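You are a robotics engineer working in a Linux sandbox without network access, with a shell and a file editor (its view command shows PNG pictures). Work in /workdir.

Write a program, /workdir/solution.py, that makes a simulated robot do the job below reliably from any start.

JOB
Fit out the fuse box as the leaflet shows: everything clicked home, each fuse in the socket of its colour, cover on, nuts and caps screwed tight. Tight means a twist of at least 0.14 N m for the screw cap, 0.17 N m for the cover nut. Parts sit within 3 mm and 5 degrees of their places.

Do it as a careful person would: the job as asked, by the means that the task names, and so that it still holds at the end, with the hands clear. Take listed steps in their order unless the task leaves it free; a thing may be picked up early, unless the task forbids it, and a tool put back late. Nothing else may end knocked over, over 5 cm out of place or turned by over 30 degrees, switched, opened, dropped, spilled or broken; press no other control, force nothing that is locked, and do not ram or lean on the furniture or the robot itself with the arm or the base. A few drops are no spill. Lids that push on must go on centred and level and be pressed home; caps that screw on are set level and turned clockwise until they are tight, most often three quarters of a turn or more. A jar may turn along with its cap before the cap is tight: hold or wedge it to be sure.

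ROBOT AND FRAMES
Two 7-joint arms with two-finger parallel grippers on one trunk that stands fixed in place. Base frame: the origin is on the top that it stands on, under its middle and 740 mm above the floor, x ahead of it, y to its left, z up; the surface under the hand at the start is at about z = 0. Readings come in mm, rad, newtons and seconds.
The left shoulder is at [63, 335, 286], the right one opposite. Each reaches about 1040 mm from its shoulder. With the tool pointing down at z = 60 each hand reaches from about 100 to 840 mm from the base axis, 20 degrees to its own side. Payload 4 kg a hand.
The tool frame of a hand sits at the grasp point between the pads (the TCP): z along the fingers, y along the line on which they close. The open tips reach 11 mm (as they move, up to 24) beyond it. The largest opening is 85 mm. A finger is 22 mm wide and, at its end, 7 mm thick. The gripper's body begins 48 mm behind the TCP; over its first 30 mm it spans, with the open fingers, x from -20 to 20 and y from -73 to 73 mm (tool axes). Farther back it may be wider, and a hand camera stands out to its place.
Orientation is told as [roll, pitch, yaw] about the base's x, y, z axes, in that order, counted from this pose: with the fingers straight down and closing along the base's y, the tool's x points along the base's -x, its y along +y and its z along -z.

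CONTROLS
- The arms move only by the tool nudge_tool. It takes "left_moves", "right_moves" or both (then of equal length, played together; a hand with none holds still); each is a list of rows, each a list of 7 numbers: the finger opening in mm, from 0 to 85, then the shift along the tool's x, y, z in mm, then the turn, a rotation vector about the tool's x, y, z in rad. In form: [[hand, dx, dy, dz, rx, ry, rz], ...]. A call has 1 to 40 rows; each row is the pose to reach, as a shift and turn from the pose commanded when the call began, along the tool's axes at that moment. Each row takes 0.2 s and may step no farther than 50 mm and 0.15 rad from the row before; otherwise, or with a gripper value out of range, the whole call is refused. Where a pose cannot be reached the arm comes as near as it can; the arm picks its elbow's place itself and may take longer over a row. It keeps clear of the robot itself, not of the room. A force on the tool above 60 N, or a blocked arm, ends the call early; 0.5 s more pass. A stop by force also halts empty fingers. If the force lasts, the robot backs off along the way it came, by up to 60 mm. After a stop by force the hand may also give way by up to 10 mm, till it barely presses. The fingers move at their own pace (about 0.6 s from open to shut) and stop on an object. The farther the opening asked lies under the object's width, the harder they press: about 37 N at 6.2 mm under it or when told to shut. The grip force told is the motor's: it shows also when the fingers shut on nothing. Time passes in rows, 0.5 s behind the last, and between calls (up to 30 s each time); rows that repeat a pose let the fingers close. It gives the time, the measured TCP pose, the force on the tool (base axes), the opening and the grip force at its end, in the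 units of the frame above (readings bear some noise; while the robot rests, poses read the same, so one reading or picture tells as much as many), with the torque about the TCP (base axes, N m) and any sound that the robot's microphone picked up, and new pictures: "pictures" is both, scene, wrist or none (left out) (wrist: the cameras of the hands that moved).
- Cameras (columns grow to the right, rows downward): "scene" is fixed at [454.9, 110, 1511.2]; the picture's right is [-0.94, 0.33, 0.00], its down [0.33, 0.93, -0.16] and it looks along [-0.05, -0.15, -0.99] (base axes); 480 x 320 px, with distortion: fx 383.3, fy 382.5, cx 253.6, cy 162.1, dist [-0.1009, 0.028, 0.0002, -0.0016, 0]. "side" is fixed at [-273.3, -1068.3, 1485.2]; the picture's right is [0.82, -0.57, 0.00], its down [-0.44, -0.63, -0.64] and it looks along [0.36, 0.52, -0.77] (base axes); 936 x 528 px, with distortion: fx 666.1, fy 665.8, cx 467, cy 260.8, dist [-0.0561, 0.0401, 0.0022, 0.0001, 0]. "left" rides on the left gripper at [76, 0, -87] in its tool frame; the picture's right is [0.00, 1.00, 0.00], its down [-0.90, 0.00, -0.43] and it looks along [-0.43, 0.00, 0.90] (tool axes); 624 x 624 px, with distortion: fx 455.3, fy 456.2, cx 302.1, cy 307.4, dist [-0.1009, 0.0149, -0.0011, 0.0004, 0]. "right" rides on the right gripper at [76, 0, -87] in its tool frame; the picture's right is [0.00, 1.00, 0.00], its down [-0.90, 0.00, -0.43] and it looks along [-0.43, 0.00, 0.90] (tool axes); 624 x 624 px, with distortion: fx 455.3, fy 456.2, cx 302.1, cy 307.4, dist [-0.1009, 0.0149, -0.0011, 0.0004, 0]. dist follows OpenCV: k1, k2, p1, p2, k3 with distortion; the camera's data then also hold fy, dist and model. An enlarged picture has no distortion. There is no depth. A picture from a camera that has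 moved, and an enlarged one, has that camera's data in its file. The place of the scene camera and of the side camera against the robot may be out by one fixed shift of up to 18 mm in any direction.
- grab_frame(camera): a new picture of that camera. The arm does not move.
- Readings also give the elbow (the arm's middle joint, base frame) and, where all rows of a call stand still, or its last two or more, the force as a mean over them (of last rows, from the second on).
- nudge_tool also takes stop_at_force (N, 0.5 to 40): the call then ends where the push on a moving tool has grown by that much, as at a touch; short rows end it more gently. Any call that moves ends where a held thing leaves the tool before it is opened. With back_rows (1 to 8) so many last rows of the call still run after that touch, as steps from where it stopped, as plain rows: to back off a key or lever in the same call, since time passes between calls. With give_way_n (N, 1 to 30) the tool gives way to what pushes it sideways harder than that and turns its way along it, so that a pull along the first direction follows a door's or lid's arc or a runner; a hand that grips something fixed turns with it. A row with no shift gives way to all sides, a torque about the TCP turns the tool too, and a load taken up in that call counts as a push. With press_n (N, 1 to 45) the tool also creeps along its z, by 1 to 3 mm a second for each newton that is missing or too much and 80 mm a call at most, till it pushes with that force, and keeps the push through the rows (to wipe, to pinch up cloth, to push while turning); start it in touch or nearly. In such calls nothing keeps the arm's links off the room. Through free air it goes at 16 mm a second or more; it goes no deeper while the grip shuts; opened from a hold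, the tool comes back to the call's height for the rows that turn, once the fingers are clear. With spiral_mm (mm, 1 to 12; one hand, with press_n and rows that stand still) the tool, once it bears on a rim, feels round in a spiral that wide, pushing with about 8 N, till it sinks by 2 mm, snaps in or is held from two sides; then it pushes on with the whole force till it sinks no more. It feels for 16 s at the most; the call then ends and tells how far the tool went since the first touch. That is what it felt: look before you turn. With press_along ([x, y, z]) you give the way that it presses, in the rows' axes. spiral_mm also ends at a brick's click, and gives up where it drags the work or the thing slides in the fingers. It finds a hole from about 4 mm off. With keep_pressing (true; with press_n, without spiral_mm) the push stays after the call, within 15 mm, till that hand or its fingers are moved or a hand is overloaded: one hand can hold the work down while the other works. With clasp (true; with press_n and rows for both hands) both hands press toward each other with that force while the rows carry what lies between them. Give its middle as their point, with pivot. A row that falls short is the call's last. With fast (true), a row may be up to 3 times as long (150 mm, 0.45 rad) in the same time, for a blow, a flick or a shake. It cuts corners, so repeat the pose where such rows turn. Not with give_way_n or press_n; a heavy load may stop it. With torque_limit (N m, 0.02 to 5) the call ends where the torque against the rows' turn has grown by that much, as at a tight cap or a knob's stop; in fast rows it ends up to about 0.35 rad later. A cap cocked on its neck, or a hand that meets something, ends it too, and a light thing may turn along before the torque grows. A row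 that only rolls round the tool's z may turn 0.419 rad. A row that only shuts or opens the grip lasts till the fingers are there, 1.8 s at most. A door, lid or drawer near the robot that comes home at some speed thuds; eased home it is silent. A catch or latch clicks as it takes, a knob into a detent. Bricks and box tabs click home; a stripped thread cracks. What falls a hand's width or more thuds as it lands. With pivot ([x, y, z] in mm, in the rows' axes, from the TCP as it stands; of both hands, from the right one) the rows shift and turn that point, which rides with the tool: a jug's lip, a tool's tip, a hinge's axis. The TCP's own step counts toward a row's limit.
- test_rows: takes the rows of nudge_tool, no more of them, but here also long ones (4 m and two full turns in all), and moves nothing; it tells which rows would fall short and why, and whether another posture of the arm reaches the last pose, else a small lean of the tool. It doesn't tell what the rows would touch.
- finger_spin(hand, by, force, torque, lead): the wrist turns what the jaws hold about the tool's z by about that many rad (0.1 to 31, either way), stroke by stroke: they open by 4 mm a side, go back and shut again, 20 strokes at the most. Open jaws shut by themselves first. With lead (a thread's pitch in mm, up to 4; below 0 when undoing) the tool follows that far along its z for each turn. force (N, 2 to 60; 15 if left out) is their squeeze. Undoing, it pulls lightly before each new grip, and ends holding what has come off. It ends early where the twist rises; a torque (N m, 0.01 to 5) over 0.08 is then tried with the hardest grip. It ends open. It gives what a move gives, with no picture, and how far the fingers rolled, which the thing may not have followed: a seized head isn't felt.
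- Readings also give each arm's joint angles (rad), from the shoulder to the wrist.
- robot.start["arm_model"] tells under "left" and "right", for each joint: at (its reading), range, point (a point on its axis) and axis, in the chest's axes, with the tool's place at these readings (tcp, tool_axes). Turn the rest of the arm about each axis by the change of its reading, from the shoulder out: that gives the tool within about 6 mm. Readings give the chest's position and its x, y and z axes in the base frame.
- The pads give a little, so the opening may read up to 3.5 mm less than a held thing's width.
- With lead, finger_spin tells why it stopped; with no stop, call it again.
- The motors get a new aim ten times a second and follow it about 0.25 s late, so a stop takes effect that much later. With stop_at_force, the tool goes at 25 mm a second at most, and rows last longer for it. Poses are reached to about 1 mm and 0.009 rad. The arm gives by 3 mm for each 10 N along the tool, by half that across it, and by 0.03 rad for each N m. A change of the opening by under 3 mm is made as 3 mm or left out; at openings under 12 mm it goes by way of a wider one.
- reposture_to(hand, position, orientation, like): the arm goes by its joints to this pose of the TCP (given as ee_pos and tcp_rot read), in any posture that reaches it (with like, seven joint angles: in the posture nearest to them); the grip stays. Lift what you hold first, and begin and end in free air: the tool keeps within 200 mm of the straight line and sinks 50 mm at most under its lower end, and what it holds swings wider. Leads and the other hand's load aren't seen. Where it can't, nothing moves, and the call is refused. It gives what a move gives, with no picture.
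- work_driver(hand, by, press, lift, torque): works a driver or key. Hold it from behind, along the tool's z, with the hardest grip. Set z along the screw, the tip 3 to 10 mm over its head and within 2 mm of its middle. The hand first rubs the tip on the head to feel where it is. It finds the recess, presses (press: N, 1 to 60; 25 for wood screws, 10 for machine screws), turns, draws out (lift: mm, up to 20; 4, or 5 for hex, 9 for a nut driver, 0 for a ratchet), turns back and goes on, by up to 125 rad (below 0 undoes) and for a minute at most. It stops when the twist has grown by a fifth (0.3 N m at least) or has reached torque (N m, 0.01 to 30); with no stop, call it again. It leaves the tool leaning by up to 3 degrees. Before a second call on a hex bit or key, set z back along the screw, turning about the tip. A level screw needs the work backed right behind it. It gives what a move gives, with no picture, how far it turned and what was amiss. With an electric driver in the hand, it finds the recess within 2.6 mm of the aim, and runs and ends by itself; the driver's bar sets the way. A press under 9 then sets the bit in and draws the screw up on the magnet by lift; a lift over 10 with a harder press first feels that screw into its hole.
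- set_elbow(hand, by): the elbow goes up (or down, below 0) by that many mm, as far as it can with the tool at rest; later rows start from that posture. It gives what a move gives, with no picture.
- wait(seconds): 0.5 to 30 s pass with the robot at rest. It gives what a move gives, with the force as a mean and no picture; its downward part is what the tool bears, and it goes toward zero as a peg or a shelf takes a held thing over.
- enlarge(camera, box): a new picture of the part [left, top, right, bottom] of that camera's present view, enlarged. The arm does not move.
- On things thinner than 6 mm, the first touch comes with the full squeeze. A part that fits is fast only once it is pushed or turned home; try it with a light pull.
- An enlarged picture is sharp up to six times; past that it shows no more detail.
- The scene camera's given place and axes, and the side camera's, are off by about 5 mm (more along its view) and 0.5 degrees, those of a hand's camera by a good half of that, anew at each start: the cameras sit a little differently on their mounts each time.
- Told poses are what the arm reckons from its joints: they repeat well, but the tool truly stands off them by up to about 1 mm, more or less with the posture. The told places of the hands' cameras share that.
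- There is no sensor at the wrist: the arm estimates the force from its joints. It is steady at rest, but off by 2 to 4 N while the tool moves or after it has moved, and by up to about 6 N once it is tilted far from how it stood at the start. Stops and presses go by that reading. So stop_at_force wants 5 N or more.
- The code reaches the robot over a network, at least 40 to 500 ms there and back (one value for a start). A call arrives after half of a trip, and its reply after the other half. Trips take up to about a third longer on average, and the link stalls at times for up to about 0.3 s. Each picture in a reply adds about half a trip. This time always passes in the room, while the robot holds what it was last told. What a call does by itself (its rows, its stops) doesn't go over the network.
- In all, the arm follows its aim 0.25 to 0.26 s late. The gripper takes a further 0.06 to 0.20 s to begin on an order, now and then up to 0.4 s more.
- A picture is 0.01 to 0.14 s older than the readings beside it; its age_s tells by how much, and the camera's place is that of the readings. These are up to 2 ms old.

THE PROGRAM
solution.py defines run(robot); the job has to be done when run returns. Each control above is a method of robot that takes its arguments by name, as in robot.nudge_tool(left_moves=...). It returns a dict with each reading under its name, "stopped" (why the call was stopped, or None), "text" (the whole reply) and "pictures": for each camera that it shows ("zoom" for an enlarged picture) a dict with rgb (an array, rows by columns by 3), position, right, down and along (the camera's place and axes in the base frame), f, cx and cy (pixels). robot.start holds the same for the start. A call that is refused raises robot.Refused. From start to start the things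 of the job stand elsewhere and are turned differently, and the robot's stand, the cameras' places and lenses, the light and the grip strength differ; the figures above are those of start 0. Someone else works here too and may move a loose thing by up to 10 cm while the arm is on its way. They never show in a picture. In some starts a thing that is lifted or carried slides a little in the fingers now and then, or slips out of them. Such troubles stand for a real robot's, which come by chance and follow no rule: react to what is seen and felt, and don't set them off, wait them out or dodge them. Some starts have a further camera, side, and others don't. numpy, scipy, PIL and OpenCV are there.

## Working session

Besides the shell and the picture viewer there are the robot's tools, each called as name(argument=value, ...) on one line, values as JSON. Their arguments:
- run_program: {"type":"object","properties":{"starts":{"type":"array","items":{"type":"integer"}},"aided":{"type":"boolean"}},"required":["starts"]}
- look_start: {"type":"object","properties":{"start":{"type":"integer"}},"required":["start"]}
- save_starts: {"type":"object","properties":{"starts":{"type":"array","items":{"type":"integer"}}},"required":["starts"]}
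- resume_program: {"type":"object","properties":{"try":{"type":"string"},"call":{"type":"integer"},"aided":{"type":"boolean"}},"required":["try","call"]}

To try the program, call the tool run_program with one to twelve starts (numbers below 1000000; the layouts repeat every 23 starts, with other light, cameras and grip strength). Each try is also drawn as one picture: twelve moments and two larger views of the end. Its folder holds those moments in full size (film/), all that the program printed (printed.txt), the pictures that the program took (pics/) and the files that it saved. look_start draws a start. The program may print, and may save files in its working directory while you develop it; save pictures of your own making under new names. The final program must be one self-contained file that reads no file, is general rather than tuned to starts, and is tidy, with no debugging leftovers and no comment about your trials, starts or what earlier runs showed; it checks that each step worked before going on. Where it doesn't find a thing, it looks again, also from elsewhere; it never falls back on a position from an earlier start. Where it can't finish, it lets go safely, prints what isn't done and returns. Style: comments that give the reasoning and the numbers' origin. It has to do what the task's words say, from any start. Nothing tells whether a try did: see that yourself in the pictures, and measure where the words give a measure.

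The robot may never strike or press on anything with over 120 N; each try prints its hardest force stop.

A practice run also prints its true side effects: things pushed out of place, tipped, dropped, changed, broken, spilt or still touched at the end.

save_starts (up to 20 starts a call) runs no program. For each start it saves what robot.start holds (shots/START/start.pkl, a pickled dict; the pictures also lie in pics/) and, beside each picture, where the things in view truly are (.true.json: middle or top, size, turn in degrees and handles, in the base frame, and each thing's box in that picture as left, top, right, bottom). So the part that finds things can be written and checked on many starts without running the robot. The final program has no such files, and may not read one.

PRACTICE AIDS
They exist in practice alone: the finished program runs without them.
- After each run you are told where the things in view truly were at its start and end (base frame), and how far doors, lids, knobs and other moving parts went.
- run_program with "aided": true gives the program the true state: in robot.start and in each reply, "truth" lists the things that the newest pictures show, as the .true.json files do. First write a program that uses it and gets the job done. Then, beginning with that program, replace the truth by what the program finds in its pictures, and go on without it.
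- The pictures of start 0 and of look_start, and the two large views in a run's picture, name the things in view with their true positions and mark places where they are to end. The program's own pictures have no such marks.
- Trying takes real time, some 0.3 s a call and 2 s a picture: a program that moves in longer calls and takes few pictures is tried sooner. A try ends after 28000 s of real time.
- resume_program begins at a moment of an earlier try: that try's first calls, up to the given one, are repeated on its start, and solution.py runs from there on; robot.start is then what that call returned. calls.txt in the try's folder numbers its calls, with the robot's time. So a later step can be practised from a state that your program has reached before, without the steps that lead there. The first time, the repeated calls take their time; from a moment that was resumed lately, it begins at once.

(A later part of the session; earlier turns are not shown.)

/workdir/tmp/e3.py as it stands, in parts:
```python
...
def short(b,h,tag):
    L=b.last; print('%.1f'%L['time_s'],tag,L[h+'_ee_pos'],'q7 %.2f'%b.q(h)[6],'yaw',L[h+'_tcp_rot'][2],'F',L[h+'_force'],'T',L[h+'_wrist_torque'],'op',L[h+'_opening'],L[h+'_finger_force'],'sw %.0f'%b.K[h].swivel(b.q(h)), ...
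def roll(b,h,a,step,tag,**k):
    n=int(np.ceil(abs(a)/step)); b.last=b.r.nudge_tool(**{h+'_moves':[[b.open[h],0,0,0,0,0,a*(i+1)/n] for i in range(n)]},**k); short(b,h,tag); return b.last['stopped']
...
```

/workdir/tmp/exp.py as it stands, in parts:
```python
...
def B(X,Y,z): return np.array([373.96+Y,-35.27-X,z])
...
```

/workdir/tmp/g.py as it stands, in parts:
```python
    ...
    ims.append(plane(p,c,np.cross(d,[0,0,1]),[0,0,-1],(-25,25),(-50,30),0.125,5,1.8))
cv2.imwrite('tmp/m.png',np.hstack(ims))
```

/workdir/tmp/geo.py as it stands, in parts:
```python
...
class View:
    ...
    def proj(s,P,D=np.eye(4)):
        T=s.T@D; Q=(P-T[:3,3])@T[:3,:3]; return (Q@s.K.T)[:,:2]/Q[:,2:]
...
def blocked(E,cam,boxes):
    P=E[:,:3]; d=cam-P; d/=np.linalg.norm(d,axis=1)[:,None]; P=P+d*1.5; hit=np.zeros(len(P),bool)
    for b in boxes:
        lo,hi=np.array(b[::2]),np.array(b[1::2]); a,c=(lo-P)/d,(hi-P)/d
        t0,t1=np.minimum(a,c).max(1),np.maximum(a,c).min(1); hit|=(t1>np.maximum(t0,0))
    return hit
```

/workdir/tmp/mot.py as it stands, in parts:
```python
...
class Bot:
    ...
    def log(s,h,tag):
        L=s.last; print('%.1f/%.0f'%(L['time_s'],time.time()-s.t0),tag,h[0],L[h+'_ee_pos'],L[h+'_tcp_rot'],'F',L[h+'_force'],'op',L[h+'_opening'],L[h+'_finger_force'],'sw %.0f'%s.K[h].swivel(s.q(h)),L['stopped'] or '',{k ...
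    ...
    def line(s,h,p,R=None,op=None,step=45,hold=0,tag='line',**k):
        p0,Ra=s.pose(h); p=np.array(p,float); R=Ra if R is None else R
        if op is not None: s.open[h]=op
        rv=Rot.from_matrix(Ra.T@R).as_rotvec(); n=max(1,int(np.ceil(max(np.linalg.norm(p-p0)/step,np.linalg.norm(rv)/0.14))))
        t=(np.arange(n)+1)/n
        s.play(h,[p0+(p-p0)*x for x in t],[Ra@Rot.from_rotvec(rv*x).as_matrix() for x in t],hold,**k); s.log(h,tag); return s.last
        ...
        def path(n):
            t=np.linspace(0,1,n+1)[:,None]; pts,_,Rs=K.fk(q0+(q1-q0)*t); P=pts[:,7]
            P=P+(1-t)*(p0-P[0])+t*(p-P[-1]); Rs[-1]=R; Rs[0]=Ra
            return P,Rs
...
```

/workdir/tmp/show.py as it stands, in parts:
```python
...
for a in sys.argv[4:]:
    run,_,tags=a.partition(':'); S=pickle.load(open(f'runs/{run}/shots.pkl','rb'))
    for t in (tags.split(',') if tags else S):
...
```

```bash
cd /workdir && cat > src/a_head.py <<'EOF'
"""Fit out the fuse box as its leaflet shows.

The hand cameras survey the bench and find the box and the twenty loose parts by matching
models of them to the pictures.  Each part is then looked at again from close by, stood up
on a free spot if it lies on its side or is out of the right arm's reach, lined up over its
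place in a picture that shows both, pressed or screwed home, and checked.

Units are mm, rad, N and s.  Poses are 4 x 4 matrices in the robot's base frame.
"""
import itertools

import cv2
import numpy as np
from scipy.optimize import least_squares
from scipy.spatial.transform import Rotation

HANDS = ("left", "right")
UP = np.array([0.0, 0.0, 1.0])
TOOL_DOWN = np.diag([-1.0, 1.0, -1.0])  # the tool's axes at roll = pitch = yaw = 0


# ------------------------------------------------------------------------------ geometry

def turn(axis, angle):
    """Rotation matrices about coordinate axis 0, 1 or 2; angle may be an array."""
    angle = np.asarray(angle, float)
    i, j = (axis + 1) % 3, (axis + 2) % 3
    R = np.zeros(angle.shape + (3, 3))
    R[..., axis, axis] = 1
    R[..., i, i] = R[..., j, j] = np.cos(angle)
    R[..., j, i] = np.sin(angle)
    R[..., i, j] = -np.sin(angle)
    return R


def pose(position=(0, 0, 0), R=np.eye(3)):
    """Poses from positions and rotation matrices, either of which may be a stack."""
    position = np.asarray(position, float)
    T = np.zeros(np.broadcast_shapes(position.shape[:-1], R.shape[:-2]) + (4, 4))
    T[..., :3, :3], T[..., :3, 3], T[..., 3, 3] = R, position, 1
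    return T


def inverse(T):
    return np.linalg.inv(T)


def placed(T, points):
    """Points of a body's own frame, in the frame in which it has the pose(s) T."""
    points = np.asarray(points, float)
    if points.ndim == 1:
        return T[..., :3, :3] @ points + T[..., :3, 3]
    return points @ np.swapaxes(T[..., :3, :3], -1, -2) + T[..., None, :3, 3]


def twisted(T, about, shift, rotvec):
    """T turned about a point and then shifted."""
    R = Rotation.from_rotvec(rotvec).as_matrix()
    return pose(about + shift - R @ about, R) @ T


def raised(T, height):
    return pose(np.multiply.outer(height, UP)) @ T


def angle_between(A, B):
    return Rotation.from_matrix(A[:3, :3].T @ B[:3, :3]).magnitude()


def length(v):
    return np.linalg.norm(v, axis=-1)


def unit(v):
    return v / length(v)[..., None]


def ramp(x, low, high):
    """0 below low, 1 above high, linear between."""
    return np.clip((x - low) / (high - low), 0, 1)


def circle(count):
    return np.arange(count) * 2 * np.pi / count


EOF
cat > src/b_shapes.py <<'EOF'
# -------------------------------------------------------------------------------- shapes

RED, GREEN, BLUE, YELLOW, WHITE, BLACK, ANY = range(7)  # YELLOW includes brass and tan
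FILM = 0.1  # thickness given to labels and hole mouths, so that they count as solids


def span(size):
    """A (low, high) pair as it is, or a half width as the pair about zero."""
    return (-size, size) if np.isscalar(size) else size


def block(x, y, z, colour=ANY, at=(0, 0)):
    low, high = np.array([span(x), span(y), z], float).T
    return (low + high) / 2 + [*at, 0], (high - low) / 2, False, colour


def drum(radius, z, colour=ANY, at=(0, 0)):
    middle, half, _, _ = block(radius, radius, z, colour, at)
    return middle, half, True, colour


def film(z):
    return z, z + FILM


class Shape:
    """A body made of upright blocks and drums, with samples of its faces and edges."""

    def __init__(self, solids):
        self.middle, self.half, self.is_drum, self.colour = map(np.array, zip(*solids))
        self.low, self.high = (self.middle - self.half).min(0), (self.middle + self.half).max(0)
        self.centre = (self.low + self.high) / 2
        self.radius = length(self.high - self.low) / 2
        self._sample_faces(self.radius / 6)  # a few hundred samples whatever the size
        self._sample_edges(min(self.radius / 12, 7))

    def distances(self, points):
        """Signed distance of each point from each solid, negative inside."""
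        d = np.abs(points[..., None, :] - self.middle)
        radial = np.hypot(d[..., 0], d[..., 1]) - self.half[:, 0]
        d = d - self.half
        dx = np.where(self.is_drum, radial, d[..., 0])
        dy = np.where(self.is_drum, -1e6, d[..., 1])
        outside = np.sqrt(sum(np.maximum(v, 0) ** 2 for v in (dx, dy, d[..., 2])))
        return outside + np.minimum(np.maximum(np.maximum(dx, dy), d[..., 2]), 0)

    def distance(self, points):
        return self.distances(points).min(-1)

    def _sample_faces(self, pitch):
        def cells(half):
            count = int(np.ceil(2 * half / pitch))
            return ((np.arange(count) + 0.5) * 2 / count - 1) * half

        rows = []  # position, normal, area, colour
        for middle, half, is_drum, colour in zip(self.middle, self.half, self.is_drum, self.colour):
            for axis, side in itertools.product([2] if is_drum else range(3), (-1, 1)):
                e = np.roll(np.eye(3), -axis, 0)
                a, b = e[1:] @ half
                grid = [(u, v) for u in cells(a) for v in cells(b)]
                rows += [[*(middle + side * half * e[0] + u * e[1] + v * e[2]), *(side * e[0]),
                          4 * a * b / len(grid), colour]
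                         for u, v in grid if not is_drum or np.hypot(u, v) < a]
            if is_drum:
                heights = cells(half[2])
                rows += [[*(middle + half[0] * n + z * UP), *n,
                          4 * np.pi * half[0] * half[2] / (16 * len(heights)), colour]
                         for n in turn(2, circle(16))[:, :, 0] for z in heights]
        rows = np.array(rows)
        bare = self.distance(rows[:, :3] + rows[:, 3:6] * FILM / 2) > 0
        rows = rows[bare & (rows[:, 6] > pitch * FILM * 2)]
        self.skin, self.normal, self.area = rows[:, :3], rows[:, 3:6], rows[:, 6]
        self.skin_colour = rows[:, 7].astype(int)

    def _sample_edges(self, pitch):
        rows = []  # position, direction
        for middle, half, is_drum in zip(self.middle, self.half, self.is_drum):
            levels = (-1, 1) if half[2] > FILM else (1,)
            if is_drum:
                count = max(12, int(2 * np.pi * half[0] / pitch))
                rows += [[*(middle + half[0] * R[:, 0] + z * half[2] * UP), *R[:, 1]]
                         for R in turn(2, circle(count)) for z in levels]
                continue
            for axis in range(3):
                e = np.roll(np.eye(3), -axis, 0)
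                count = int(2 * half[axis] / pitch)
                for u, v, i in itertools.product((-1, 1), (-1, 1), range(count)):
                    corner = u * e[1] + v * e[2] + ((i + 0.5) * 2 / count - 1) * e[0]
                    if axis == 2 or corner[2] in levels:
                        rows.append([*(middle + half * corner), *e[0]])
        rows = np.array(rows)
        # Where two solids meet there is no edge to be seen.
        self.edges = rows[(self.distances(rows[:, :3]) < FILM / 2).sum(1) == 1]
        self.edge_pitch = pitch

    def outline(self, eye):
        """Edge points and their directions, with the drums' contours as seen from eye."""
        rows = [self.edges]
        tall = self.is_drum & (self.half[:, 2] > 3)
        for middle, half in zip(self.middle[tall], self.half[tall]):
            dx, dy, _ = eye - middle
            graze = np.arccos(min(1, half[0] / np.hypot(dx, dy)))
            heights = np.arange(self.edge_pitch - half[2], half[2] - 1, self.edge_pitch)
            for n in turn(2, np.arctan2(dy, dx) + np.array([-graze, graze]))[:, :, 0]:
                points = middle + half[0] * n + heights[:, None] * UP
                rows.append(np.c_[points, np.tile(UP, (len(heights), 1))])
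        rows = np.vstack(rows)
        return rows[:, :3], rows[:, 3:]

    def corners(self):
        """For each solid, points whose convex hull it is."""
        cube = np.array(list(itertools.product((-1, 1), repeat=3)))
        can = np.vstack([turn(2, circle(12))[:, :, 0] + z * UP for z in (-1, 1)])
        return [m + h * (can if d else cube) for m, h, d in zip(self.middle, self.half, self.is_drum)]


class Thing:
    """A shape at a pose."""

    def __init__(self, shape, T):
        self.shape, self.T = shape, T

    @property
    def centre(self):
        return placed(self.T, self.shape.centre)

    def distance(self, points, enough):
        """Distance of points from the thing; exact only where it is less than enough."""
        local = placed(inverse(self.T), points)
        d = length(np.maximum(np.maximum(self.shape.low - local, local - self.shape.high), 0))
        near = d < enough
        if near.any():
            d[near] = self.shape.distance(local[near])
        return d


# All sizes below were measured by fitting these models to close pictures from several sides
# and by touch.  The box's frame has its origin on the bench under the box's middle, x to the
# right and y toward the sockets, as in the leaflet's view from above.
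FLOOR = 16.0
RAIL_Y = -50.0
SLOT_PITCH = 38.55
POCKET_X = 103.0
GROMMET_AT = [(x, 20) for x in (-58, 0, 58)]
SOCKET_AT = [(x, 66) for x in (-87, -29, 29, 87)]
STUD_AT = [(x, 18) for x in (-110, 110)]
LABEL_Y = 38.0  # the sockets' colour labels, on the floor and on the cover

BOX = Shape(
    [block(144.7, 117.7, (0, 11)), block(126.2, 101.2, (11, FLOOR)),
     block(81.5, 17, (FLOOR, 22.8), at=(0, RAIL_Y))]
    + [block(1.2, 101.2, (FLOOR, 25), at=(x, 0)) for x in (-125, 125)]
    + [block(123.8, 1.2, (FLOOR, 25), at=(0, y)) for y in (-100, 100)]
    + [s for x in (-POCKET_X, POCKET_X) for s in (
        block(9.66, 34.6, (FLOOR, 21.3), at=(x, RAIL_Y)),
        block(7.55, 32.5, film(21.3), at=(x, RAIL_Y)))]
    + [s for at in GROMMET_AT for s in (
        drum(12.2, (FLOOR, 21.7), at=at), drum(9.2, film(21.7), at=at))]
    + [s for at in SOCKET_AT for s in (
        block(21.75, 21.75, (FLOOR, 35.3), at=at), drum(18.07, (35.3, 71.7), at=at),
        drum(15.17, film(71.7), at=at), block(11, 4.5, film(FLOOR), at=(at[0], LABEL_Y)))]
    + [s for at in STUD_AT for s in (drum(6, (FLOOR, 65.8), at=at), drum(2.5, (65.8, 78.9), at=at))])

COVER = Shape(
    [block(130.5, 105.5, (0, 51.5), WHITE), block(35, 7, (51.5, 70), WHITE, (0, 10)),
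     block(77.9, 23.5, film(51.5), BLACK, (0, RAIL_Y))]
    + [drum(19.2, film(51.5), BLACK, at) for at in SOCKET_AT]
    + [drum(3.8, film(51.5), BLACK, at) for at in STUD_AT]
    + [block(9, 4, film(51.5), ANY, (x, LABEL_Y)) for x, _ in SOCKET_AT])

GROMMET = Shape([drum(8.5, (0, 5), BLACK), drum(12.5, (5, 18), BLACK),
                 drum(9, (18, 22), BLACK), drum(6, (22, 26), BLACK)])
NUT = Shape([drum(8, (0, 2), YELLOW), drum(12.25, (2, 12), YELLOW), drum(3.5, film(12), ANY)])
CAP = Shape([drum(14, (0, 9), YELLOW), drum(17, (9, 31), WHITE), drum(14, (31, 34), WHITE),
             drum(5.3, film(34), BLACK)])


def fuse_shape(colour):
    return Shape([drum(6, (0, 9)), drum(10.5, (9, 45.5), colour), drum(7, (45.5, 50), WHITE),
                  drum(4.5, film(50), colour)])


def bar_shape(colour):
    return Shape([block(7, 32, (0, 20), colour), block(4.5, 29, (20, 26), YELLOW)])


def module_shape(colour, control):
    """A rail module; its lever, knob or grille marks the front, toward -y."""
    return Shape([block(18, (-41, -18.2), (0, 4.5), colour), block(18, (18.2, 41), (0, 4.5), colour),
                  block(18, 41, (4.5, 45), colour), block(18, 22.5, (45, 67), colour), control])


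EOF
cat > tmp/dimfit.py <<'EOF'
import sys,pickle,numpy as np,cv2
sys.path.insert(0,'tmp')
from geo import *
def L(run,tag):
    try: return View(pickle.load(open(f'runs/{run}/shots.pkl','rb'))[tag]['pic'])
    except FileNotFoundError:
        c=pickle.load(open(f'runs/{run}/{tag}.pkl','rb')); return View([x for x in c if isinstance(x,dict) and 'rgb' in x][0])
def axis_profile(v,xy,res=.1,zr=(-6,56),rr=20):
    c=v.T[:3,3]; d=c[:2]-xy; d/=np.linalg.norm(d); side=np.r_[-d[1],d[0],0]
    U,Z=np.meshgrid(np.arange(-rr,rr,res),np.arange(zr[1],zr[0],-res)); P=np.r_[xy,0]+U[...,None]*side+Z[...,None]*[0,0,1]
    uv=v.proj(P.reshape(-1,3)).reshape(U.shape+(2,)).astype(np.float32)
    im=cv2.remap(v.rgb[:,:,::-1].copy(),uv[...,0],uv[...,1],cv2.INTER_CUBIC); im=(255*(im/255.)**.6).astype(np.uint8)
    for z in range(0,zr[1],5):
        y=int((zr[1]-z)/res); cv2.line(im,(0,y),(im.shape[1],y),(255,255,0),1); cv2.putText(im,str(z),(0,y),0,.4,(0,255,255))
    for u in range(-15,16,5): x=int((u+rr)/res); cv2.line(im,(x,0),(x,12),(255,255,0),1)
    return im
ims=[axis_profile(L('012_start0','fuse_lo'),np.array([518,-553.])),axis_profile(L('010_start0','bar_pre'),np.array([129,8.])),axis_profile(L('010_start0','bar_pre'),np.array([199,16.])),axis_profile(L('010_start0','bar_lift'),np.array([199,16.]))]
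cv2.imwrite('tmp/m.png',np.hstack(ims))
EOF
python3 tmp/dimfit.py
```

```text
(no output)
```

View /workdir/tmp/m.png

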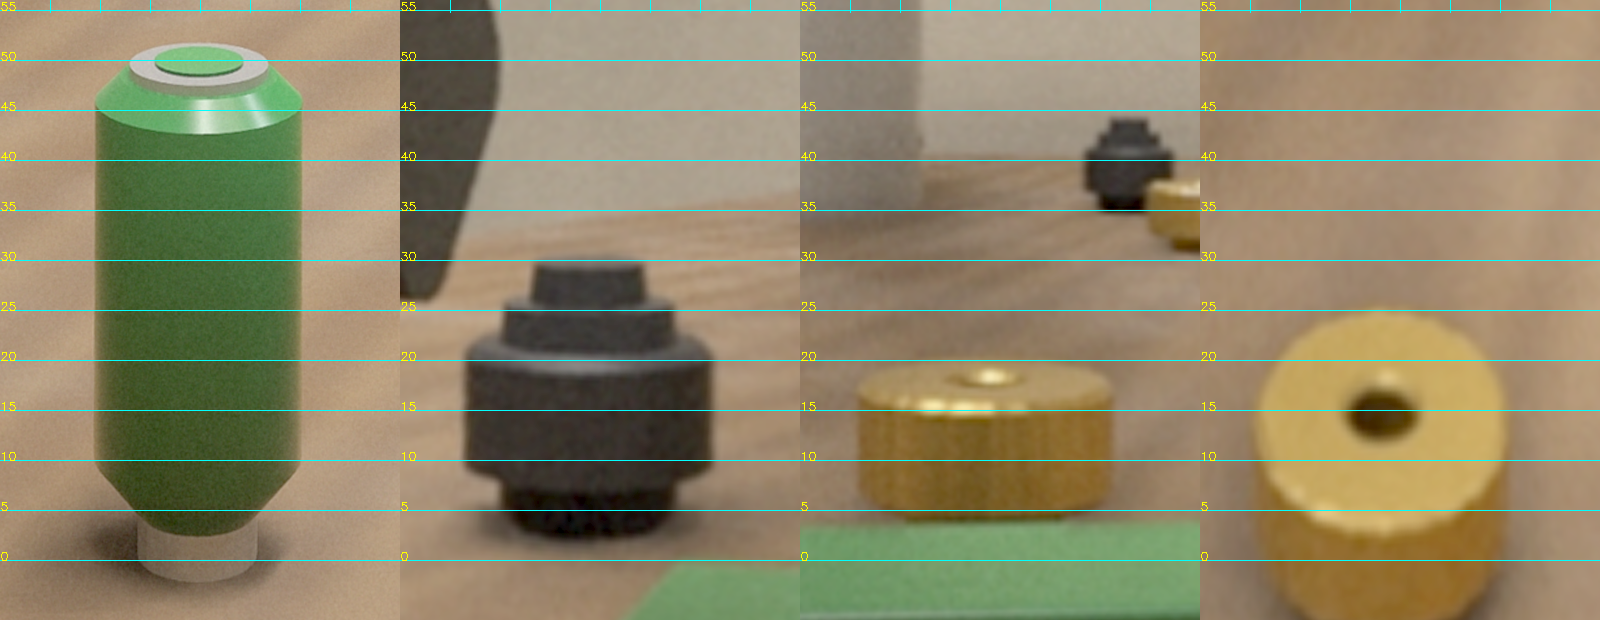

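```bash
cd /workdir && python3 - <<'EOF'
s=open('src/b_shapes.py').read()
a=s.index('GROMMET = Shape'); b=s.index('def bar_shape')
s=s[:a]+'''GROMMET = Shape([drum(8.8, (0, 5), BLACK), drum(12.5, (5, 17), BLACK),
                 drum(8.5, (17, 21.5), BLACK), drum(5.7, (21.5, 26), BLACK)])
NUT = Shape([drum(8, (0, 2), YELLOW), drum(12.4, (2, 12.6), YELLOW), drum(3.7, film(12.6))])
CAP = Shape([drum(14, (0, 9), YELLOW), drum(17, (9, 31), WHITE), drum(14, (31, 34), WHITE),
             drum(5.3, film(34), BLACK)])


def fuse_shape(colour):
    return Shape([drum(6, (0, 5)), drum(8, (5, 10), colour), drum(10.4, (10, 45.7), colour),
                  drum(7, (45.7, 49.7), WHITE), drum(4.4, film(49.7), colour)])


'''+s[b:]
open('src/b_shapes.py','w').write(s)
EOF
cat > src/c_hand.py <<'EOF'
# ------------------------------------------------------------------- the hand and its grips

PAD_HALF_WIDTH = 11.0
WIDEST = 85.0


def tip_reach(opening):
    """How far the fingertips stand beyond the TCP.  They swing on 57 mm links, which gives
    the stated 11 mm when wide open and 24 mm at most."""
    return np.sqrt(57.15 ** 2 - (opening / 2 - 6) ** 2) - 32.98


def hand_balls(opening):
    """The gripper and its camera as balls (x, y, z, radius) in the tool's frame, measured
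    from pictures that one hand took of the other."""
    y, tip = opening / 2, tip_reach(opening)
    finger = ([(x, y + 3.5, tip - 3.5, 3.5) for x in (-8, 0, 8)]
              + [(x, y + 6.5, tip - back, 6.5) for x in (-5.5, 5.5) for back in (12, 21, 30)]
              + [(x, y + 10, tip - 41, 10) for x in (-8, 8)]
              + [(x, y + 20, tip - 51, 13) for x in (-7, 7)]
              + [(0, 50, -68, 21), (0, 22, -68, 21), (0, 20, -95, 25), (57, 26, -150, 22)])
    mirrored = [(x, -y, z, r) for x, y, z, r in finger]
    body = [(-38, 0, -100, 20), (48, 0, -102, 18), (80, 0, -98, 21), (57, 0, -150, 22)]
    wrist = [(0, 0, z, 41) for z in range(-125, -280, -35)]
    return np.array(finger + mirrored + body + wrist, float)


class Grip:
    """A way to hold a part: the tool's pose in the part's frame, and the opening there."""

    def __init__(self, T, width, fits):
        self.T, self.width = T, width
        self.fits = fits  # whether the part can be put into the box in this grip


def grips_across(shape, axis, width, half, floor, top, fit_tips=None, at=0.0, widest_lean=180):
    """Grips that close along the part's x or y axis (0 or 1), in steps of 15 degrees round it.

    The pads take the faces within half of the middle and between the heights floor and top,
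    as deep as they can while their corners stay 1.5 mm inside: then the part can lie on any
    of these sides with the fingers clear of the bench.  Straight from above, with the tips
    at the height fit_tips, is the grip in which it goes into the box.
    """
    closing = np.eye(3)[axis]
    sideways = np.cross(closing, UP)
    grips = []
    for lean in range(-165, 181, 15):
        if abs(lean) > widest_lean:
            continue
        s, c = np.round([np.sin(np.radians(lean)), np.cos(np.radians(lean))], 9)
        u = -np.sign(s) * (half - PAD_HALF_WIDTH * abs(c) - 1.5)
        z = (floor + top) / 2 - np.sign(c) * ((top - floor) / 2 - PAD_HALF_WIDTH * abs(s) - 1.5)
        fits = lean == 0 and fit_tips is not None
        tips = at * closing + u * sideways + (fit_tips if fits else z) * UP
        along = -s * sideways - c * UP
        # More than 46 mm behind the tips the fingers' links close in on the part.
        tips = tips - along * max(0, ((tips - shape.skin) @ along).max() - 46)
        for y in (closing, -closing):
            R = np.c_[np.cross(y, along), y, along]
            grips.append(Grip(pose(tips - tip_reach(width) * along, R), width, fits))
    return grips


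UPRIGHT, UPSIDE_DOWN = np.eye(3), turn(1, np.pi)
ON_SIDES = [turn(1, np.pi / 2), turn(1, -np.pi / 2)]
ON_ENDS = [turn(0, np.pi / 2), turn(0, -np.pi / 2)]


class Kind:
    """A kind of loose part.

    rests: the ways in which it can lie on the bench.
    symmetry: how many turns about its axis leave it the same (24 stands for round).
    seat: the height of its foot when it is home; rim: that at which its foot meets the edge
    of its place if it is off centre.
    """

    def __init__(self, name, count, shape, colour, rests, symmetry, grips, seat, rim, push, pitch=0):
        self.name, self.count, self.shape, self.colour = name, count, shape, colour
        self.symmetry, self.grips = symmetry, grips
        self.seat, self.rim, self.push, self.pitch = seat, rim, push, pitch
        self.is_round = symmetry > 2
        # Each rest as a pose with the middle over the origin and the lowest point on the bench.
        corners = np.vstack(shape.corners())
        self.rests = [pose([*-(R @ shape.centre)[:2], -(corners @ R[2]).min()], R) for R in rests]

    def __repr__(self):
        return self.name


def round_kind(name, count, shape, colour, width, floor, fit_tips, **home):
    grips = grips_across(shape, 1, width, width / 2, floor, shape.high[2], fit_tips)
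    return Kind(name, count, shape, colour, [UPRIGHT, ON_SIDES[0], UPSIDE_DOWN], 24, grips, **home)


def bar_kind(name, colour):
    shape = bar_shape(colour)
    # The pocket's wall comes up to 5 mm of the bar's height; the tips stay 3 mm over it.
    grips = grips_across(shape, 0, 14, 20, 0, 20, fit_tips=8) + grips_across(shape, 1, 64, 7, 0, 20)
    return Kind(name, 1, shape, colour, [UPRIGHT, ON_SIDES[0], ON_ENDS[0], UPSIDE_DOWN], 2, grips,
                seat=FLOOR + 0.6, rim=21.3, push=30)


def module_kind(name, colour, control):
    shape = module_shape(colour, control)
    # Between its neighbours a module can only be held by its nose, just over the shoulders.
    grips = (grips_across(shape, 1, 45, 18, 45, 67, fit_tips=47, widest_lean=90)
             + grips_across(shape, 0, 36, 18, 12, 50))
    return Kind(name, 1, shape, colour, [UPRIGHT, *ON_SIDES, *ON_ENDS, UPSIDE_DOWN], 1, grips,
                seat=19, rim=26, push=28)


def lever(colour):
    return block(15, 3.5, (67, 76), colour, (0, -10.5))


GROMMET_KIND = round_kind("grommet", 3, GROMMET, BLACK, 25, 0, 7, seat=FLOOR + 0.6, rim=21.7, push=32)
NEUTRAL_BAR, EARTH_BAR = bar_kind("neutral bar", BLUE), bar_kind("earth bar", GREEN)
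MODULES = [  # from left to right, as in the leaflet
    module_kind("main switch", RED, lever(BLACK)),
    module_kind("earth-leakage breaker", WHITE, lever(BLUE)),
    module_kind("timer", BLACK, drum(7.5, (67, 73), WHITE, (0, -8))),
    module_kind("bell transformer", YELLOW, block(13, 8, film(67), ANY, (0, -11)))]
FUSES = {colour: round_kind(name + " fuse", 1, fuse_shape(colour), colour, 21, 14, 35.5,
                            seat=38, rim=71.7, push=8)
         for colour, name in ((GREEN, "green"), (RED, "red"), (BLUE, "blue"), (YELLOW, "yellow"))}
COVER_KIND = Kind("cover", 1, COVER, WHITE, [UPRIGHT], 1,
                  grips_across(COVER, 1, 14, 35, 52, 70, fit_tips=54, at=10, widest_lean=0),
                  seat=16.8, rim=25, push=15)
NUT_KIND = round_kind("nut", 2, NUT, YELLOW, 24.7, 0, 3.5, seat=68.6, rim=78.9, push=6, pitch=1.25)
CAP_KIND = round_kind("cap", 4, CAP, WHITE, 34, 0, 14, seat=62, rim=71.7, push=6, pitch=3)
KINDS = [GROMMET_KIND, EARTH_BAR, NEUTRAL_BAR, *MODULES, *FUSES.values(), COVER_KIND, NUT_KIND, CAP_KIND]


class Part(Thing):
    def __init__(self, kind, T, quality=0.0):
        super().__init__(kind.shape, T)
        self.kind, self.quality = kind, quality
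        self.installed = False


EOF
cat > src/d_vision.py <<'EOF'
# -------------------------------------------------------------------------------- vision

class Camera:
    """What has been learnt about one hand's camera."""

    def __init__(self):
        self.mount = np.eye(4)  # its true pose relative to the told one
        self.wood_tints = []

    def colours(self, rgb):
        """For each colour class, how well each pixel fits it (0 to 1), and the same for wood.

        Exposure and colour cast vary, so the bench's wood is the reference.  In log ratios,
        red = log R/G and blue = log B/G, wood lies at (0.25, -0.31) from a neutral grey; the
        limits are set between the spreads of the parts' faces in pictures of all lightings.
        """
        r, g, b = np.moveaxis(np.log(cv2.GaussianBlur(rgb.astype(np.float32), (0, 0), 0.8) + 3), 2, 0)
        red, blue = r - g, b - g
        woody = (red > 0.17) & (red < 0.45) & (np.abs(red + blue + 0.07) < 0.12) & (g > 3.4)
        if woody.mean() > 0.15 or not self.wood_tints:
            self.wood_tints.append([np.median(red[woody]), np.median(blue[woody])])
        tint = np.median(self.wood_tints, 0).astype(np.float32)
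        red, blue = red - tint[0] + 0.25, blue - tint[1] - 0.31
        warmth, yellowness = red - blue, -red - blue
        wood = (np.abs(warmth - 0.56) < 0.2) & (np.abs(yellowness - 0.06) < 0.09) & (g > 3.2)
        light = g - np.median(g[wood] if wood.mean() > 0.02 else g - 0.6)

        maps = np.full((ANY + 1,) + g.shape, 0.5, np.float32)
        maps[RED] = ramp(red, 0.36, 0.5) * ramp(-yellowness, 0.12, 0.3)
        maps[GREEN] = ramp(-red, 0.08, 0.2) * ramp(-blue, -0.02, 0.12)
        maps[BLUE] = ramp(blue, 0.06, 0.18)
        maps[YELLOW] = ramp(yellowness, 0.11, 0.19) * ramp(red, -0.16, -0.06)
        plain = 1 - maps[:WHITE].max(0)
        grey = plain * ramp(-warmth, -0.4, -0.25)
        # A white part's shaded sides are grey: they count neither for it nor against it.
        maps[WHITE] = grey * (0.5 + 0.5 * ramp(light, 0.05, 0.4))
        maps[BLACK] = np.maximum(grey * ramp(-light, -0.45, -0.15), plain * ramp(-light, 0.7, 1.1))
        return maps, wood


class View:
    """One picture, undistorted.  in_front are the robot's own balls at that moment."""

    def __init__(self, picture, camera, in_front):
        self.focal = np.array([picture["f"], picture["fy"]])
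        self.middle = np.array([picture["cx"], picture["cy"]])
        K = np.array([[self.focal[0], 0, self.middle[0]], [0, self.focal[1], self.middle[1]], [0, 0, 1]])
        rgb = cv2.undistort(picture["rgb"], K, np.array(picture["dist"]))
        self.size = np.array(rgb.shape[1::-1])
        self.smooth = cv2.GaussianBlur(rgb.astype(np.float32), (0, 0), 0.7)
        self.maps, self.wood = camera.colours(rgb)
        axes = np.c_[picture["right"], picture["down"], picture["along"]]
        self.told = pose(picture["position"], Rotation.from_matrix(axes).as_matrix())
        self.camera, self.in_front = camera, in_front
        self.blocked = np.zeros(rgb.shape[:2], np.uint8)
        sphere = unit(np.array([p for p in itertools.product((-1, 0, 1), repeat=3) if any(p)]))
        for ball in in_front:
            self.paint(self.blocked, ball[:3] + (ball[3] * 1.05 + 0.5) * sphere)

    @property
    def T(self):
        return self.told @ self.camera.mount

    @property
    def eye(self):
        return self.T[:3, 3]

    def depth(self, points):
        return (points - self.eye) @ self.T[:3, 2]

    def project(self, points):
        T = self.T
        local = (points - T[:3, 3]) @ T[:3, :3]
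        return local[..., :2] / np.maximum(local[..., 2:], 1) * self.focal + self.middle

    def on_level(self, pixels, height):
        """Where the rays through pixels come down to a height."""
        xy = (np.asarray(pixels, float) - self.middle) / self.focal
        rays = np.concatenate([xy, np.ones(xy.shape[:-1] + (1,))], -1) @ self.T[:3, :3].T
        return self.eye + rays * (height - self.eye[2]) / np.minimum(rays[..., 2:], -1e-3)

    def lookup(self, pixels):
        """Array indices of pixels, and whether they lie in the picture."""
        inside = ((pixels > 2) & (pixels < self.size - 3)).all(-1)
        ij = np.clip(pixels + 0.5, 0, self.size - 1).astype(int)
        return (ij[..., 1], ij[..., 0]), inside

    def open_to(self, points):
        """Whether points are in the picture and not behind the robot."""
        index, inside = self.lookup(self.project(points))
        return inside & (self.blocked[index] == 0)

    def paint(self, mask, points):
        """Fill the picture of the convex hull of points."""
        points = points[self.depth(points) > 15]
        if len(points) > 2:
            pixels = np.clip(self.project(points), -5000, 5000).round().astype(np.int32)
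            cv2.fillConvexPoly(mask, cv2.convexHull(pixels), 1)

    def taken_by(self, things):
        """Mask of the pixels that show the robot or one of things."""
        mask = np.zeros_like(self.blocked)
        for thing in things:
            for corners in thing.shape.corners():
                self.paint(mask, placed(thing.T, corners))
        return (cv2.dilate(mask, np.ones((5, 5), np.uint8)) | self.blocked) > 0

    def unhidden(self, points, things):
        """Whether the lines of sight to points pass all things, tried at growing steps."""
        steps = np.array([1.5, 3, 5, 8, 12, 17, 23, 30, 39, 50, 63, 80, 100])
        probes = points[:, None] + unit(self.eye - points)[:, None] * steps[:, None]
        seen = self.open_to(points)
        for thing in things:
            seen[seen] = thing.distance(probes[seen], 0.01).min(1, initial=1) > -0.05
        return seen

    def nearest_edges(self, pixels, normals, reach):
        """Offsets along normals to the most likely edge within reach, and whether there is one."""
        steps = np.arange(-reach - 1, reach + 1.01, 0.5)
        line = pixels[:, None] + steps[:, None] * normals[:, None]
        along = normals[:, None, ::-1] * [1, -1]
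        profile = np.mean([cv2.remap(self.smooth, (line + o * along).astype(np.float32), None,
                                     cv2.INTER_LINEAR) for o in (-1.5, 0, 1.5)], 0)
        # Contrast per pixel, relative to the brightness there; grain stays under 0.04.
        slope = length(profile[:, 2:] - profile[:, :-2]) / (profile.mean((1, 2)) + 25)[:, None]
        before, here, after = slope[:, :-2], slope[:, 1:-1], slope[:, 2:]
        peaks = np.where((here >= after) & (here > before), here, 0)
        steps = steps[2:-2]
        best = (np.minimum(peaks, 0.25) * np.exp(-1.4 * (steps / reach) ** 2)).argmax(1)
        at = np.arange(len(best)), best
        bend = np.minimum(before[at] - 2 * here[at] + after[at], -1e-9)
        return steps[best] + 0.25 * (before[at] - after[at]) / bend, peaks[at] > 0.05


ON_BENCH = np.array([20, 20, 0.4, 1e-4, 1e-4, 0.5])  # spreads for fit_edges: shifts, then turns
LEVEL = np.array([10, 10, 3, 0.004, 0.004, 0.05])
LOOSE = np.array([10, 10, 10, 0.3, 0.3, 0.3])


def fit_edges(views, shape, T, spread, reaches=(5, 3, 2), others=(), axes=np.eye(3)):
    """Move a shape so that its edges lie on those of the pictures.

    spread is how far it may be from T, as standard deviations along and about axes.
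    Returns the pose and the share of its visible edges that were found within a pixel.
    """
    moved, support = np.zeros(6), 0.0
    for reach in reaches:
        centre = placed(T, shape.centre)
        J, offsets, found = [], [], []
        for view in views:
            points, directions = shape.outline(placed(inverse(T), view.eye))
            points, directions = placed(T, points), directions @ T[:3, :3].T
            seen = view.unhidden(points, [Thing(shape, T), *others])
            points, directions = points[seen], directions[seen]
            if len(points) < 8:
                continue
            pixels = view.project(points)
            normals = unit(view.project(points + 0.1 * directions) - pixels + 1e-9)[:, ::-1] * [1, -1]
            motions = [*axes.T, *(np.cross(a, points - centre) for a in axes.T)]
            J.append(np.transpose([((view.project(points + 1e-4 * m) - pixels) * normals).sum(1) * 1e4
                                   for m in motions]))
            offset, ok = view.nearest_edges(pixels, normals, reach)
            offsets.append(offset)
            found.append(ok)
        if not J:
            return T, 0.0
        J, offsets, found = np.vstack(J), np.concatenate(offsets), np.concatenate(found)
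        # The edges' errors go together, so all of them count as one reading good to 0.15 px.
        step, weight = np.zeros(6), 1 / (0.15 ** 2 * len(J))
        for scale in (reach, reach / 2, reach / 3, reach / 4):
            w = weight * found / (1 + ((offsets - J @ step) / scale) ** 2) ** 2
            step = np.linalg.solve(J.T * w @ J + np.diag(spread ** -2.0),
                                   J.T * w @ offsets - moved / spread ** 2)
        moved += step
        T = twisted(T, centre, axes @ step[:3], axes @ step[3:])
        support = np.mean(found & (np.abs(offsets - J @ step) < 1))
    return T, support


def colour_match(view, shape, T, ignored):
    """For poses T: by how many pixels the shape's colours outweigh other ones where it would
    appear, how many of its pixels can be judged, and how many it covers."""
    points = placed(T, shape.skin)
    normals = shape.normal @ np.swapaxes(T[..., :3, :3], -1, -2)
    facing = np.maximum((normals * (view.eye - points)).sum(-1), 0)
    area = shape.area * facing * view.focal.prod() / np.maximum(view.depth(points), 20) ** 3
    # The light comes from above: the colours of upright faces are less sure.
    area = area * (0.5 + 0.5 * np.maximum(normals[..., 2], 0)) * (shape.skin_colour != ANY)
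    index, inside = view.lookup(view.project(points))
    judged = area * (inside & ~ignored[index])
    fit = 2 * view.maps[(shape.skin_colour, *index)] - 1
    return (judged * fit).sum(-1), judged.sum(-1), area.sum(-1)


def blobs(mask, smallest):
    """The pixels (column, row) of each connected patch of at least the smallest area."""
    count, labels, stats, _ = cv2.connectedComponentsWithStats(mask.astype(np.uint8))
    return [np.argwhere(labels == i)[:, ::-1] for i in range(1, count) if stats[i, 4] >= smallest]


def seeds(view, kind, ignored, wanted):
    """Places (x, y) on the bench where a patch of its colour suggests a part of this kind."""
    mask = cv2.morphologyEx(((view.maps[kind.colour] > 0.55) & ~ignored).astype(np.uint8),
                            cv2.MORPH_OPEN, np.ones((2, 2), np.uint8))
    size = np.sort(kind.shape.high - kind.shape.low)
    places = []
    for patch in blobs(mask, 15):
        points = view.on_level(patch, size[0] / 2)
        points = points[wanted(points)]
        if len(points) == 0:
            continue
        area = len(points) * (view.depth(points.mean(0)) / view.focal[0]) ** 2
        if area < 0.12 * size[0] * size[1]:
            continue
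        # A patch too large for one part may be several that touch: try it cell by cell.
        pitch = 1e5 if area < 1.8 * size[1] * size[2] else 0.8 * size[1]
        _, cell, counts = np.unique((points[:, :2] - points[:, :2].min(0)) // pitch, axis=0,
                                    return_inverse=True, return_counts=True)
        places += [points[cell.ravel() == i, :2].mean(0)
                   for i in np.flatnonzero(counts > 0.3 * counts.max())]
    return places


def match_at(view, kind, place, ignored, others):
    """The part of this kind that best explains the picture near a place on the bench, with the
    number of pixels that it explains; or (None, 0)."""
    shape, candidates = kind.shape, []
    around = np.array([(x, y, 0) for x in (-1, 0, 1) for y in (-1, 0, 1)])
    for rest in kind.rests:
        spins = not (kind.is_round and abs(rest[2, 2]) > 0.9)
        # The place was reckoned for a patch at the height of half the least size.
        ray = np.r_[place, (shape.high - shape.low).min() / 2] - view.eye
        at = (view.eye + ray * (placed(rest, shape.centre)[2] - view.eye[2]) / ray[2]) * [1, 1, 0]
        yaws, stride = circle(24) if spins else np.zeros(1), 0.25 * shape.radius
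        for halving in range(5):
            T = pose((at + stride * around)[:, None], turn(2, yaws)) @ rest
            scores = colour_match(view, shape, T, ignored)[0]
            i, j = np.unravel_index(scores.argmax(), scores.shape)
            at, stride = at + stride * around[i], stride * 0.55
            yaws = yaws[j] + np.array([0, -0.17, 0.17] if spins else [0]) * 0.6 ** halving
        candidates.append((scores[i, j], T[i, j]))
    best, most = None, 0
    for score, T in candidates:
        if score < max(10, 0.6 * max(c[0] for c in candidates)):
            continue
        reach = np.clip(2.5 * view.focal[0] / view.depth(T[:3, 3]), 3, 9)  # 2.5 mm
        T, support = fit_edges([view], shape, T, ON_BENCH, (reach, 3, 2), others)
        score, judged, whole = colour_match(view, shape, T, ignored)
        if judged > 0.65 * whole and score * support ** 2 > most:
            best, most = Part(kind, T, support * ramp(score / judged, 0.05, 0.45)), score * support ** 2
    return best, most


GOOD = 0.5  # true matches come out over 0.6, chance ones under 0.4


def find_parts(view, kinds, known, wanted):
    """Parts of these kinds that lie on the bench in a picture, apart from the known things.
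    wanted tells for points whether to search there."""
    ignored = view.taken_by(known)
    matches = [match_at(view, kind, place, ignored, known)
               for kind in kinds for place in seeds(view, kind, ignored, wanted)]
    parts = []
    for part, _ in sorted(matches, key=lambda m: -m[1]):
        if part and part.quality > GOOD:
            _, judged, whole = colour_match(view, part.shape, part.T, ignored)
            if judged > 0.6 * whole:  # else a better match has explained these pixels
                parts.append(part)
                ignored = ignored | view.taken_by([part])
    return parts


def find_box(view):
    """The box's pose, by the blue and green floors of its two bar pockets; or None."""
    def pockets(colour):
        return [view.on_level(patch, FLOOR).mean(0) for patch in
                blobs(cv2.dilate(((view.maps[colour] > 0.5) & (view.blocked == 0)).astype(np.uint8),
                                 np.ones((5, 5), np.uint8)), 200)]

    best, most = None, GOOD
    for blue, green in itertools.product(pockets(BLUE), pockets(GREEN)):
        if abs(length(green - blue) - 2 * POCKET_X) < 14:
            R = turn(2, np.arctan2(*(green - blue)[1::-1]))
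            T = pose(((green + blue) / 2 - RAIL_Y * R[:, 1]) * [1, 1, 0], R)
            T, support = fit_edges([view], BOX, T, LEVEL * [1, 1, 2, 1, 1, 1], (10, 7, 5, 3, 2))
            if support > most:
                best, most = T, support
    return best


EOF
cat > tmp/build.sh <<'EOF'
#!/bin/bash
cd /workdir; cat src/[a-z]_*.py > tmp/sol.py
EOF
chmod +x tmp/build.sh; tmp/build.sh
cat > tmp/vt.py <<'EOF'
import sys,pickle,json,time
sys.path.insert(0,'/workdir/tmp')
from sol import *
np.set_printoptions(precision=2,suppress=True,linewidth=170)
def rpy(r): return Rotation.from_euler('xyz',r).as_matrix()@TOOL_DOWN
def handballs(p,R,op):
    b=hand_balls(op); return np.c_[placed(pose(p,R),b[:,:3]),b[:,3]]
def startview(n,h,cam=None):
    st=pickle.load(open(f'/workdir/shots/{n}/start.pkl','rb'))
    return View(st['pictures'][h],cam or Camera(),handballs(st[h+'_ee_pos'],rpy(st[h+'_tcp_rot']),85))
def shotview(s,cam=None): return View(s['pic'],cam or Camera(),handballs(*s['pose'],s['opening']))
PAL=np.array([[0,0,255],[0,255,0],[255,0,0],[0,220,255],[255,255,255],[120,0,120]])
def classim(v):
    im=(v.maps[:6,...,None]*PAL[:,None,None]).max(0); im[v.wood]=np.maximum(im[v.wood],[20,50,70]); return im.astype(np.uint8)
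def draw(v,things,k=1,mask=True):
    im=np.clip(v.smooth[:,:,::-1],0,255).astype(np.uint8).copy()
    if mask:
        c,_=cv2.findContours(v.blocked,cv2.RETR_LIST,cv2.CHAIN_APPROX_NONE); cv2.drawContours(im,c,-1,(0,255,0),1)
    im=cv2.resize(im,None,fx=k,fy=k,interpolation=cv2.INTER_CUBIC)
    for t in things:
        P=placed(t.T,t.shape.outline(placed(inverse(t.T),v.eye))[0]); P=P[v.unhidden(P,things)]
        for u in ((v.project(P)+.5)*k-.5).round().astype(int): im[u[1]:u[1]+1+(k>1),u[0]:u[0]+1+(k>1)]=(255,0,255)
        if hasattr(t,'kind'): u=(v.project(t.centre)*k).astype(int); cv2.putText(im,'%s %.2f'%(t.kind.name[:9],t.quality),(int(u[0])-20,int(u[1])-14*k),0,.42,(255,255,0),1)
    return im
def sheet(ims,nc,sz=None,out='/workdir/tmp/m.png'):
    if sz: ims=[cv2.resize(i,(sz,sz),interpolation=cv2.INTER_AREA) for i in ims]
    ims=list(ims)+[ims[0]*0]*(-len(ims)%nc); cv2.imwrite(out,np.vstack([np.hstack(ims[i:i+nc]) for i in range(0,len(ims),nc)]))
EOF
cat > tmp/t1.py <<'EOF'
from vt import *
for k in KINDS: print(k,len(k.shape.skin),len(k.shape.edges),len(k.grips))
print(len(BOX.edges))
ims=[]
for n,h in((0,'right'),(14,'right'),(21,'left'),(22,'left'),(17,'right'),(18,'right')):
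    v=startview(n,h); t=time.time(); B=find_box(v); print(n,h,None if B is None else (B[:3,3],np.degrees(np.arctan2(B[1,0],B[0,0]))),time.time()-t)
    ims+=[draw(v,[Thing(BOX,B)] if B is not None else []),classim(v)]
sheet(ims,4,400)
EOF
cd tmp && python3 t1.py
```

```text
grommet 237 162 48
earth bar 237 176 96
neutral bar 237 176 96
main switch 294 188 74
earth-leakage breaker 294 188 74
timer 302 180 74
bell transformer 286 184 74
green fuse 261 119 48
red fuse 261 119 48
blue fuse 261 119 48
yellow fuse 261 119 48
cover 255 500 2
nut 197 146 48
cap 221 169 48
1094
0 right None 0.13269543647766113
14 right None 0.0046198368072509766
21 left (array([373.89,  64.34,   3.91]), np.float64(-89.98596280621857)) 0.16247963905334473
22 left None 0.008537530899047852
17 right None 0.007335186004638672
18 right None 0.061220645904541016
```

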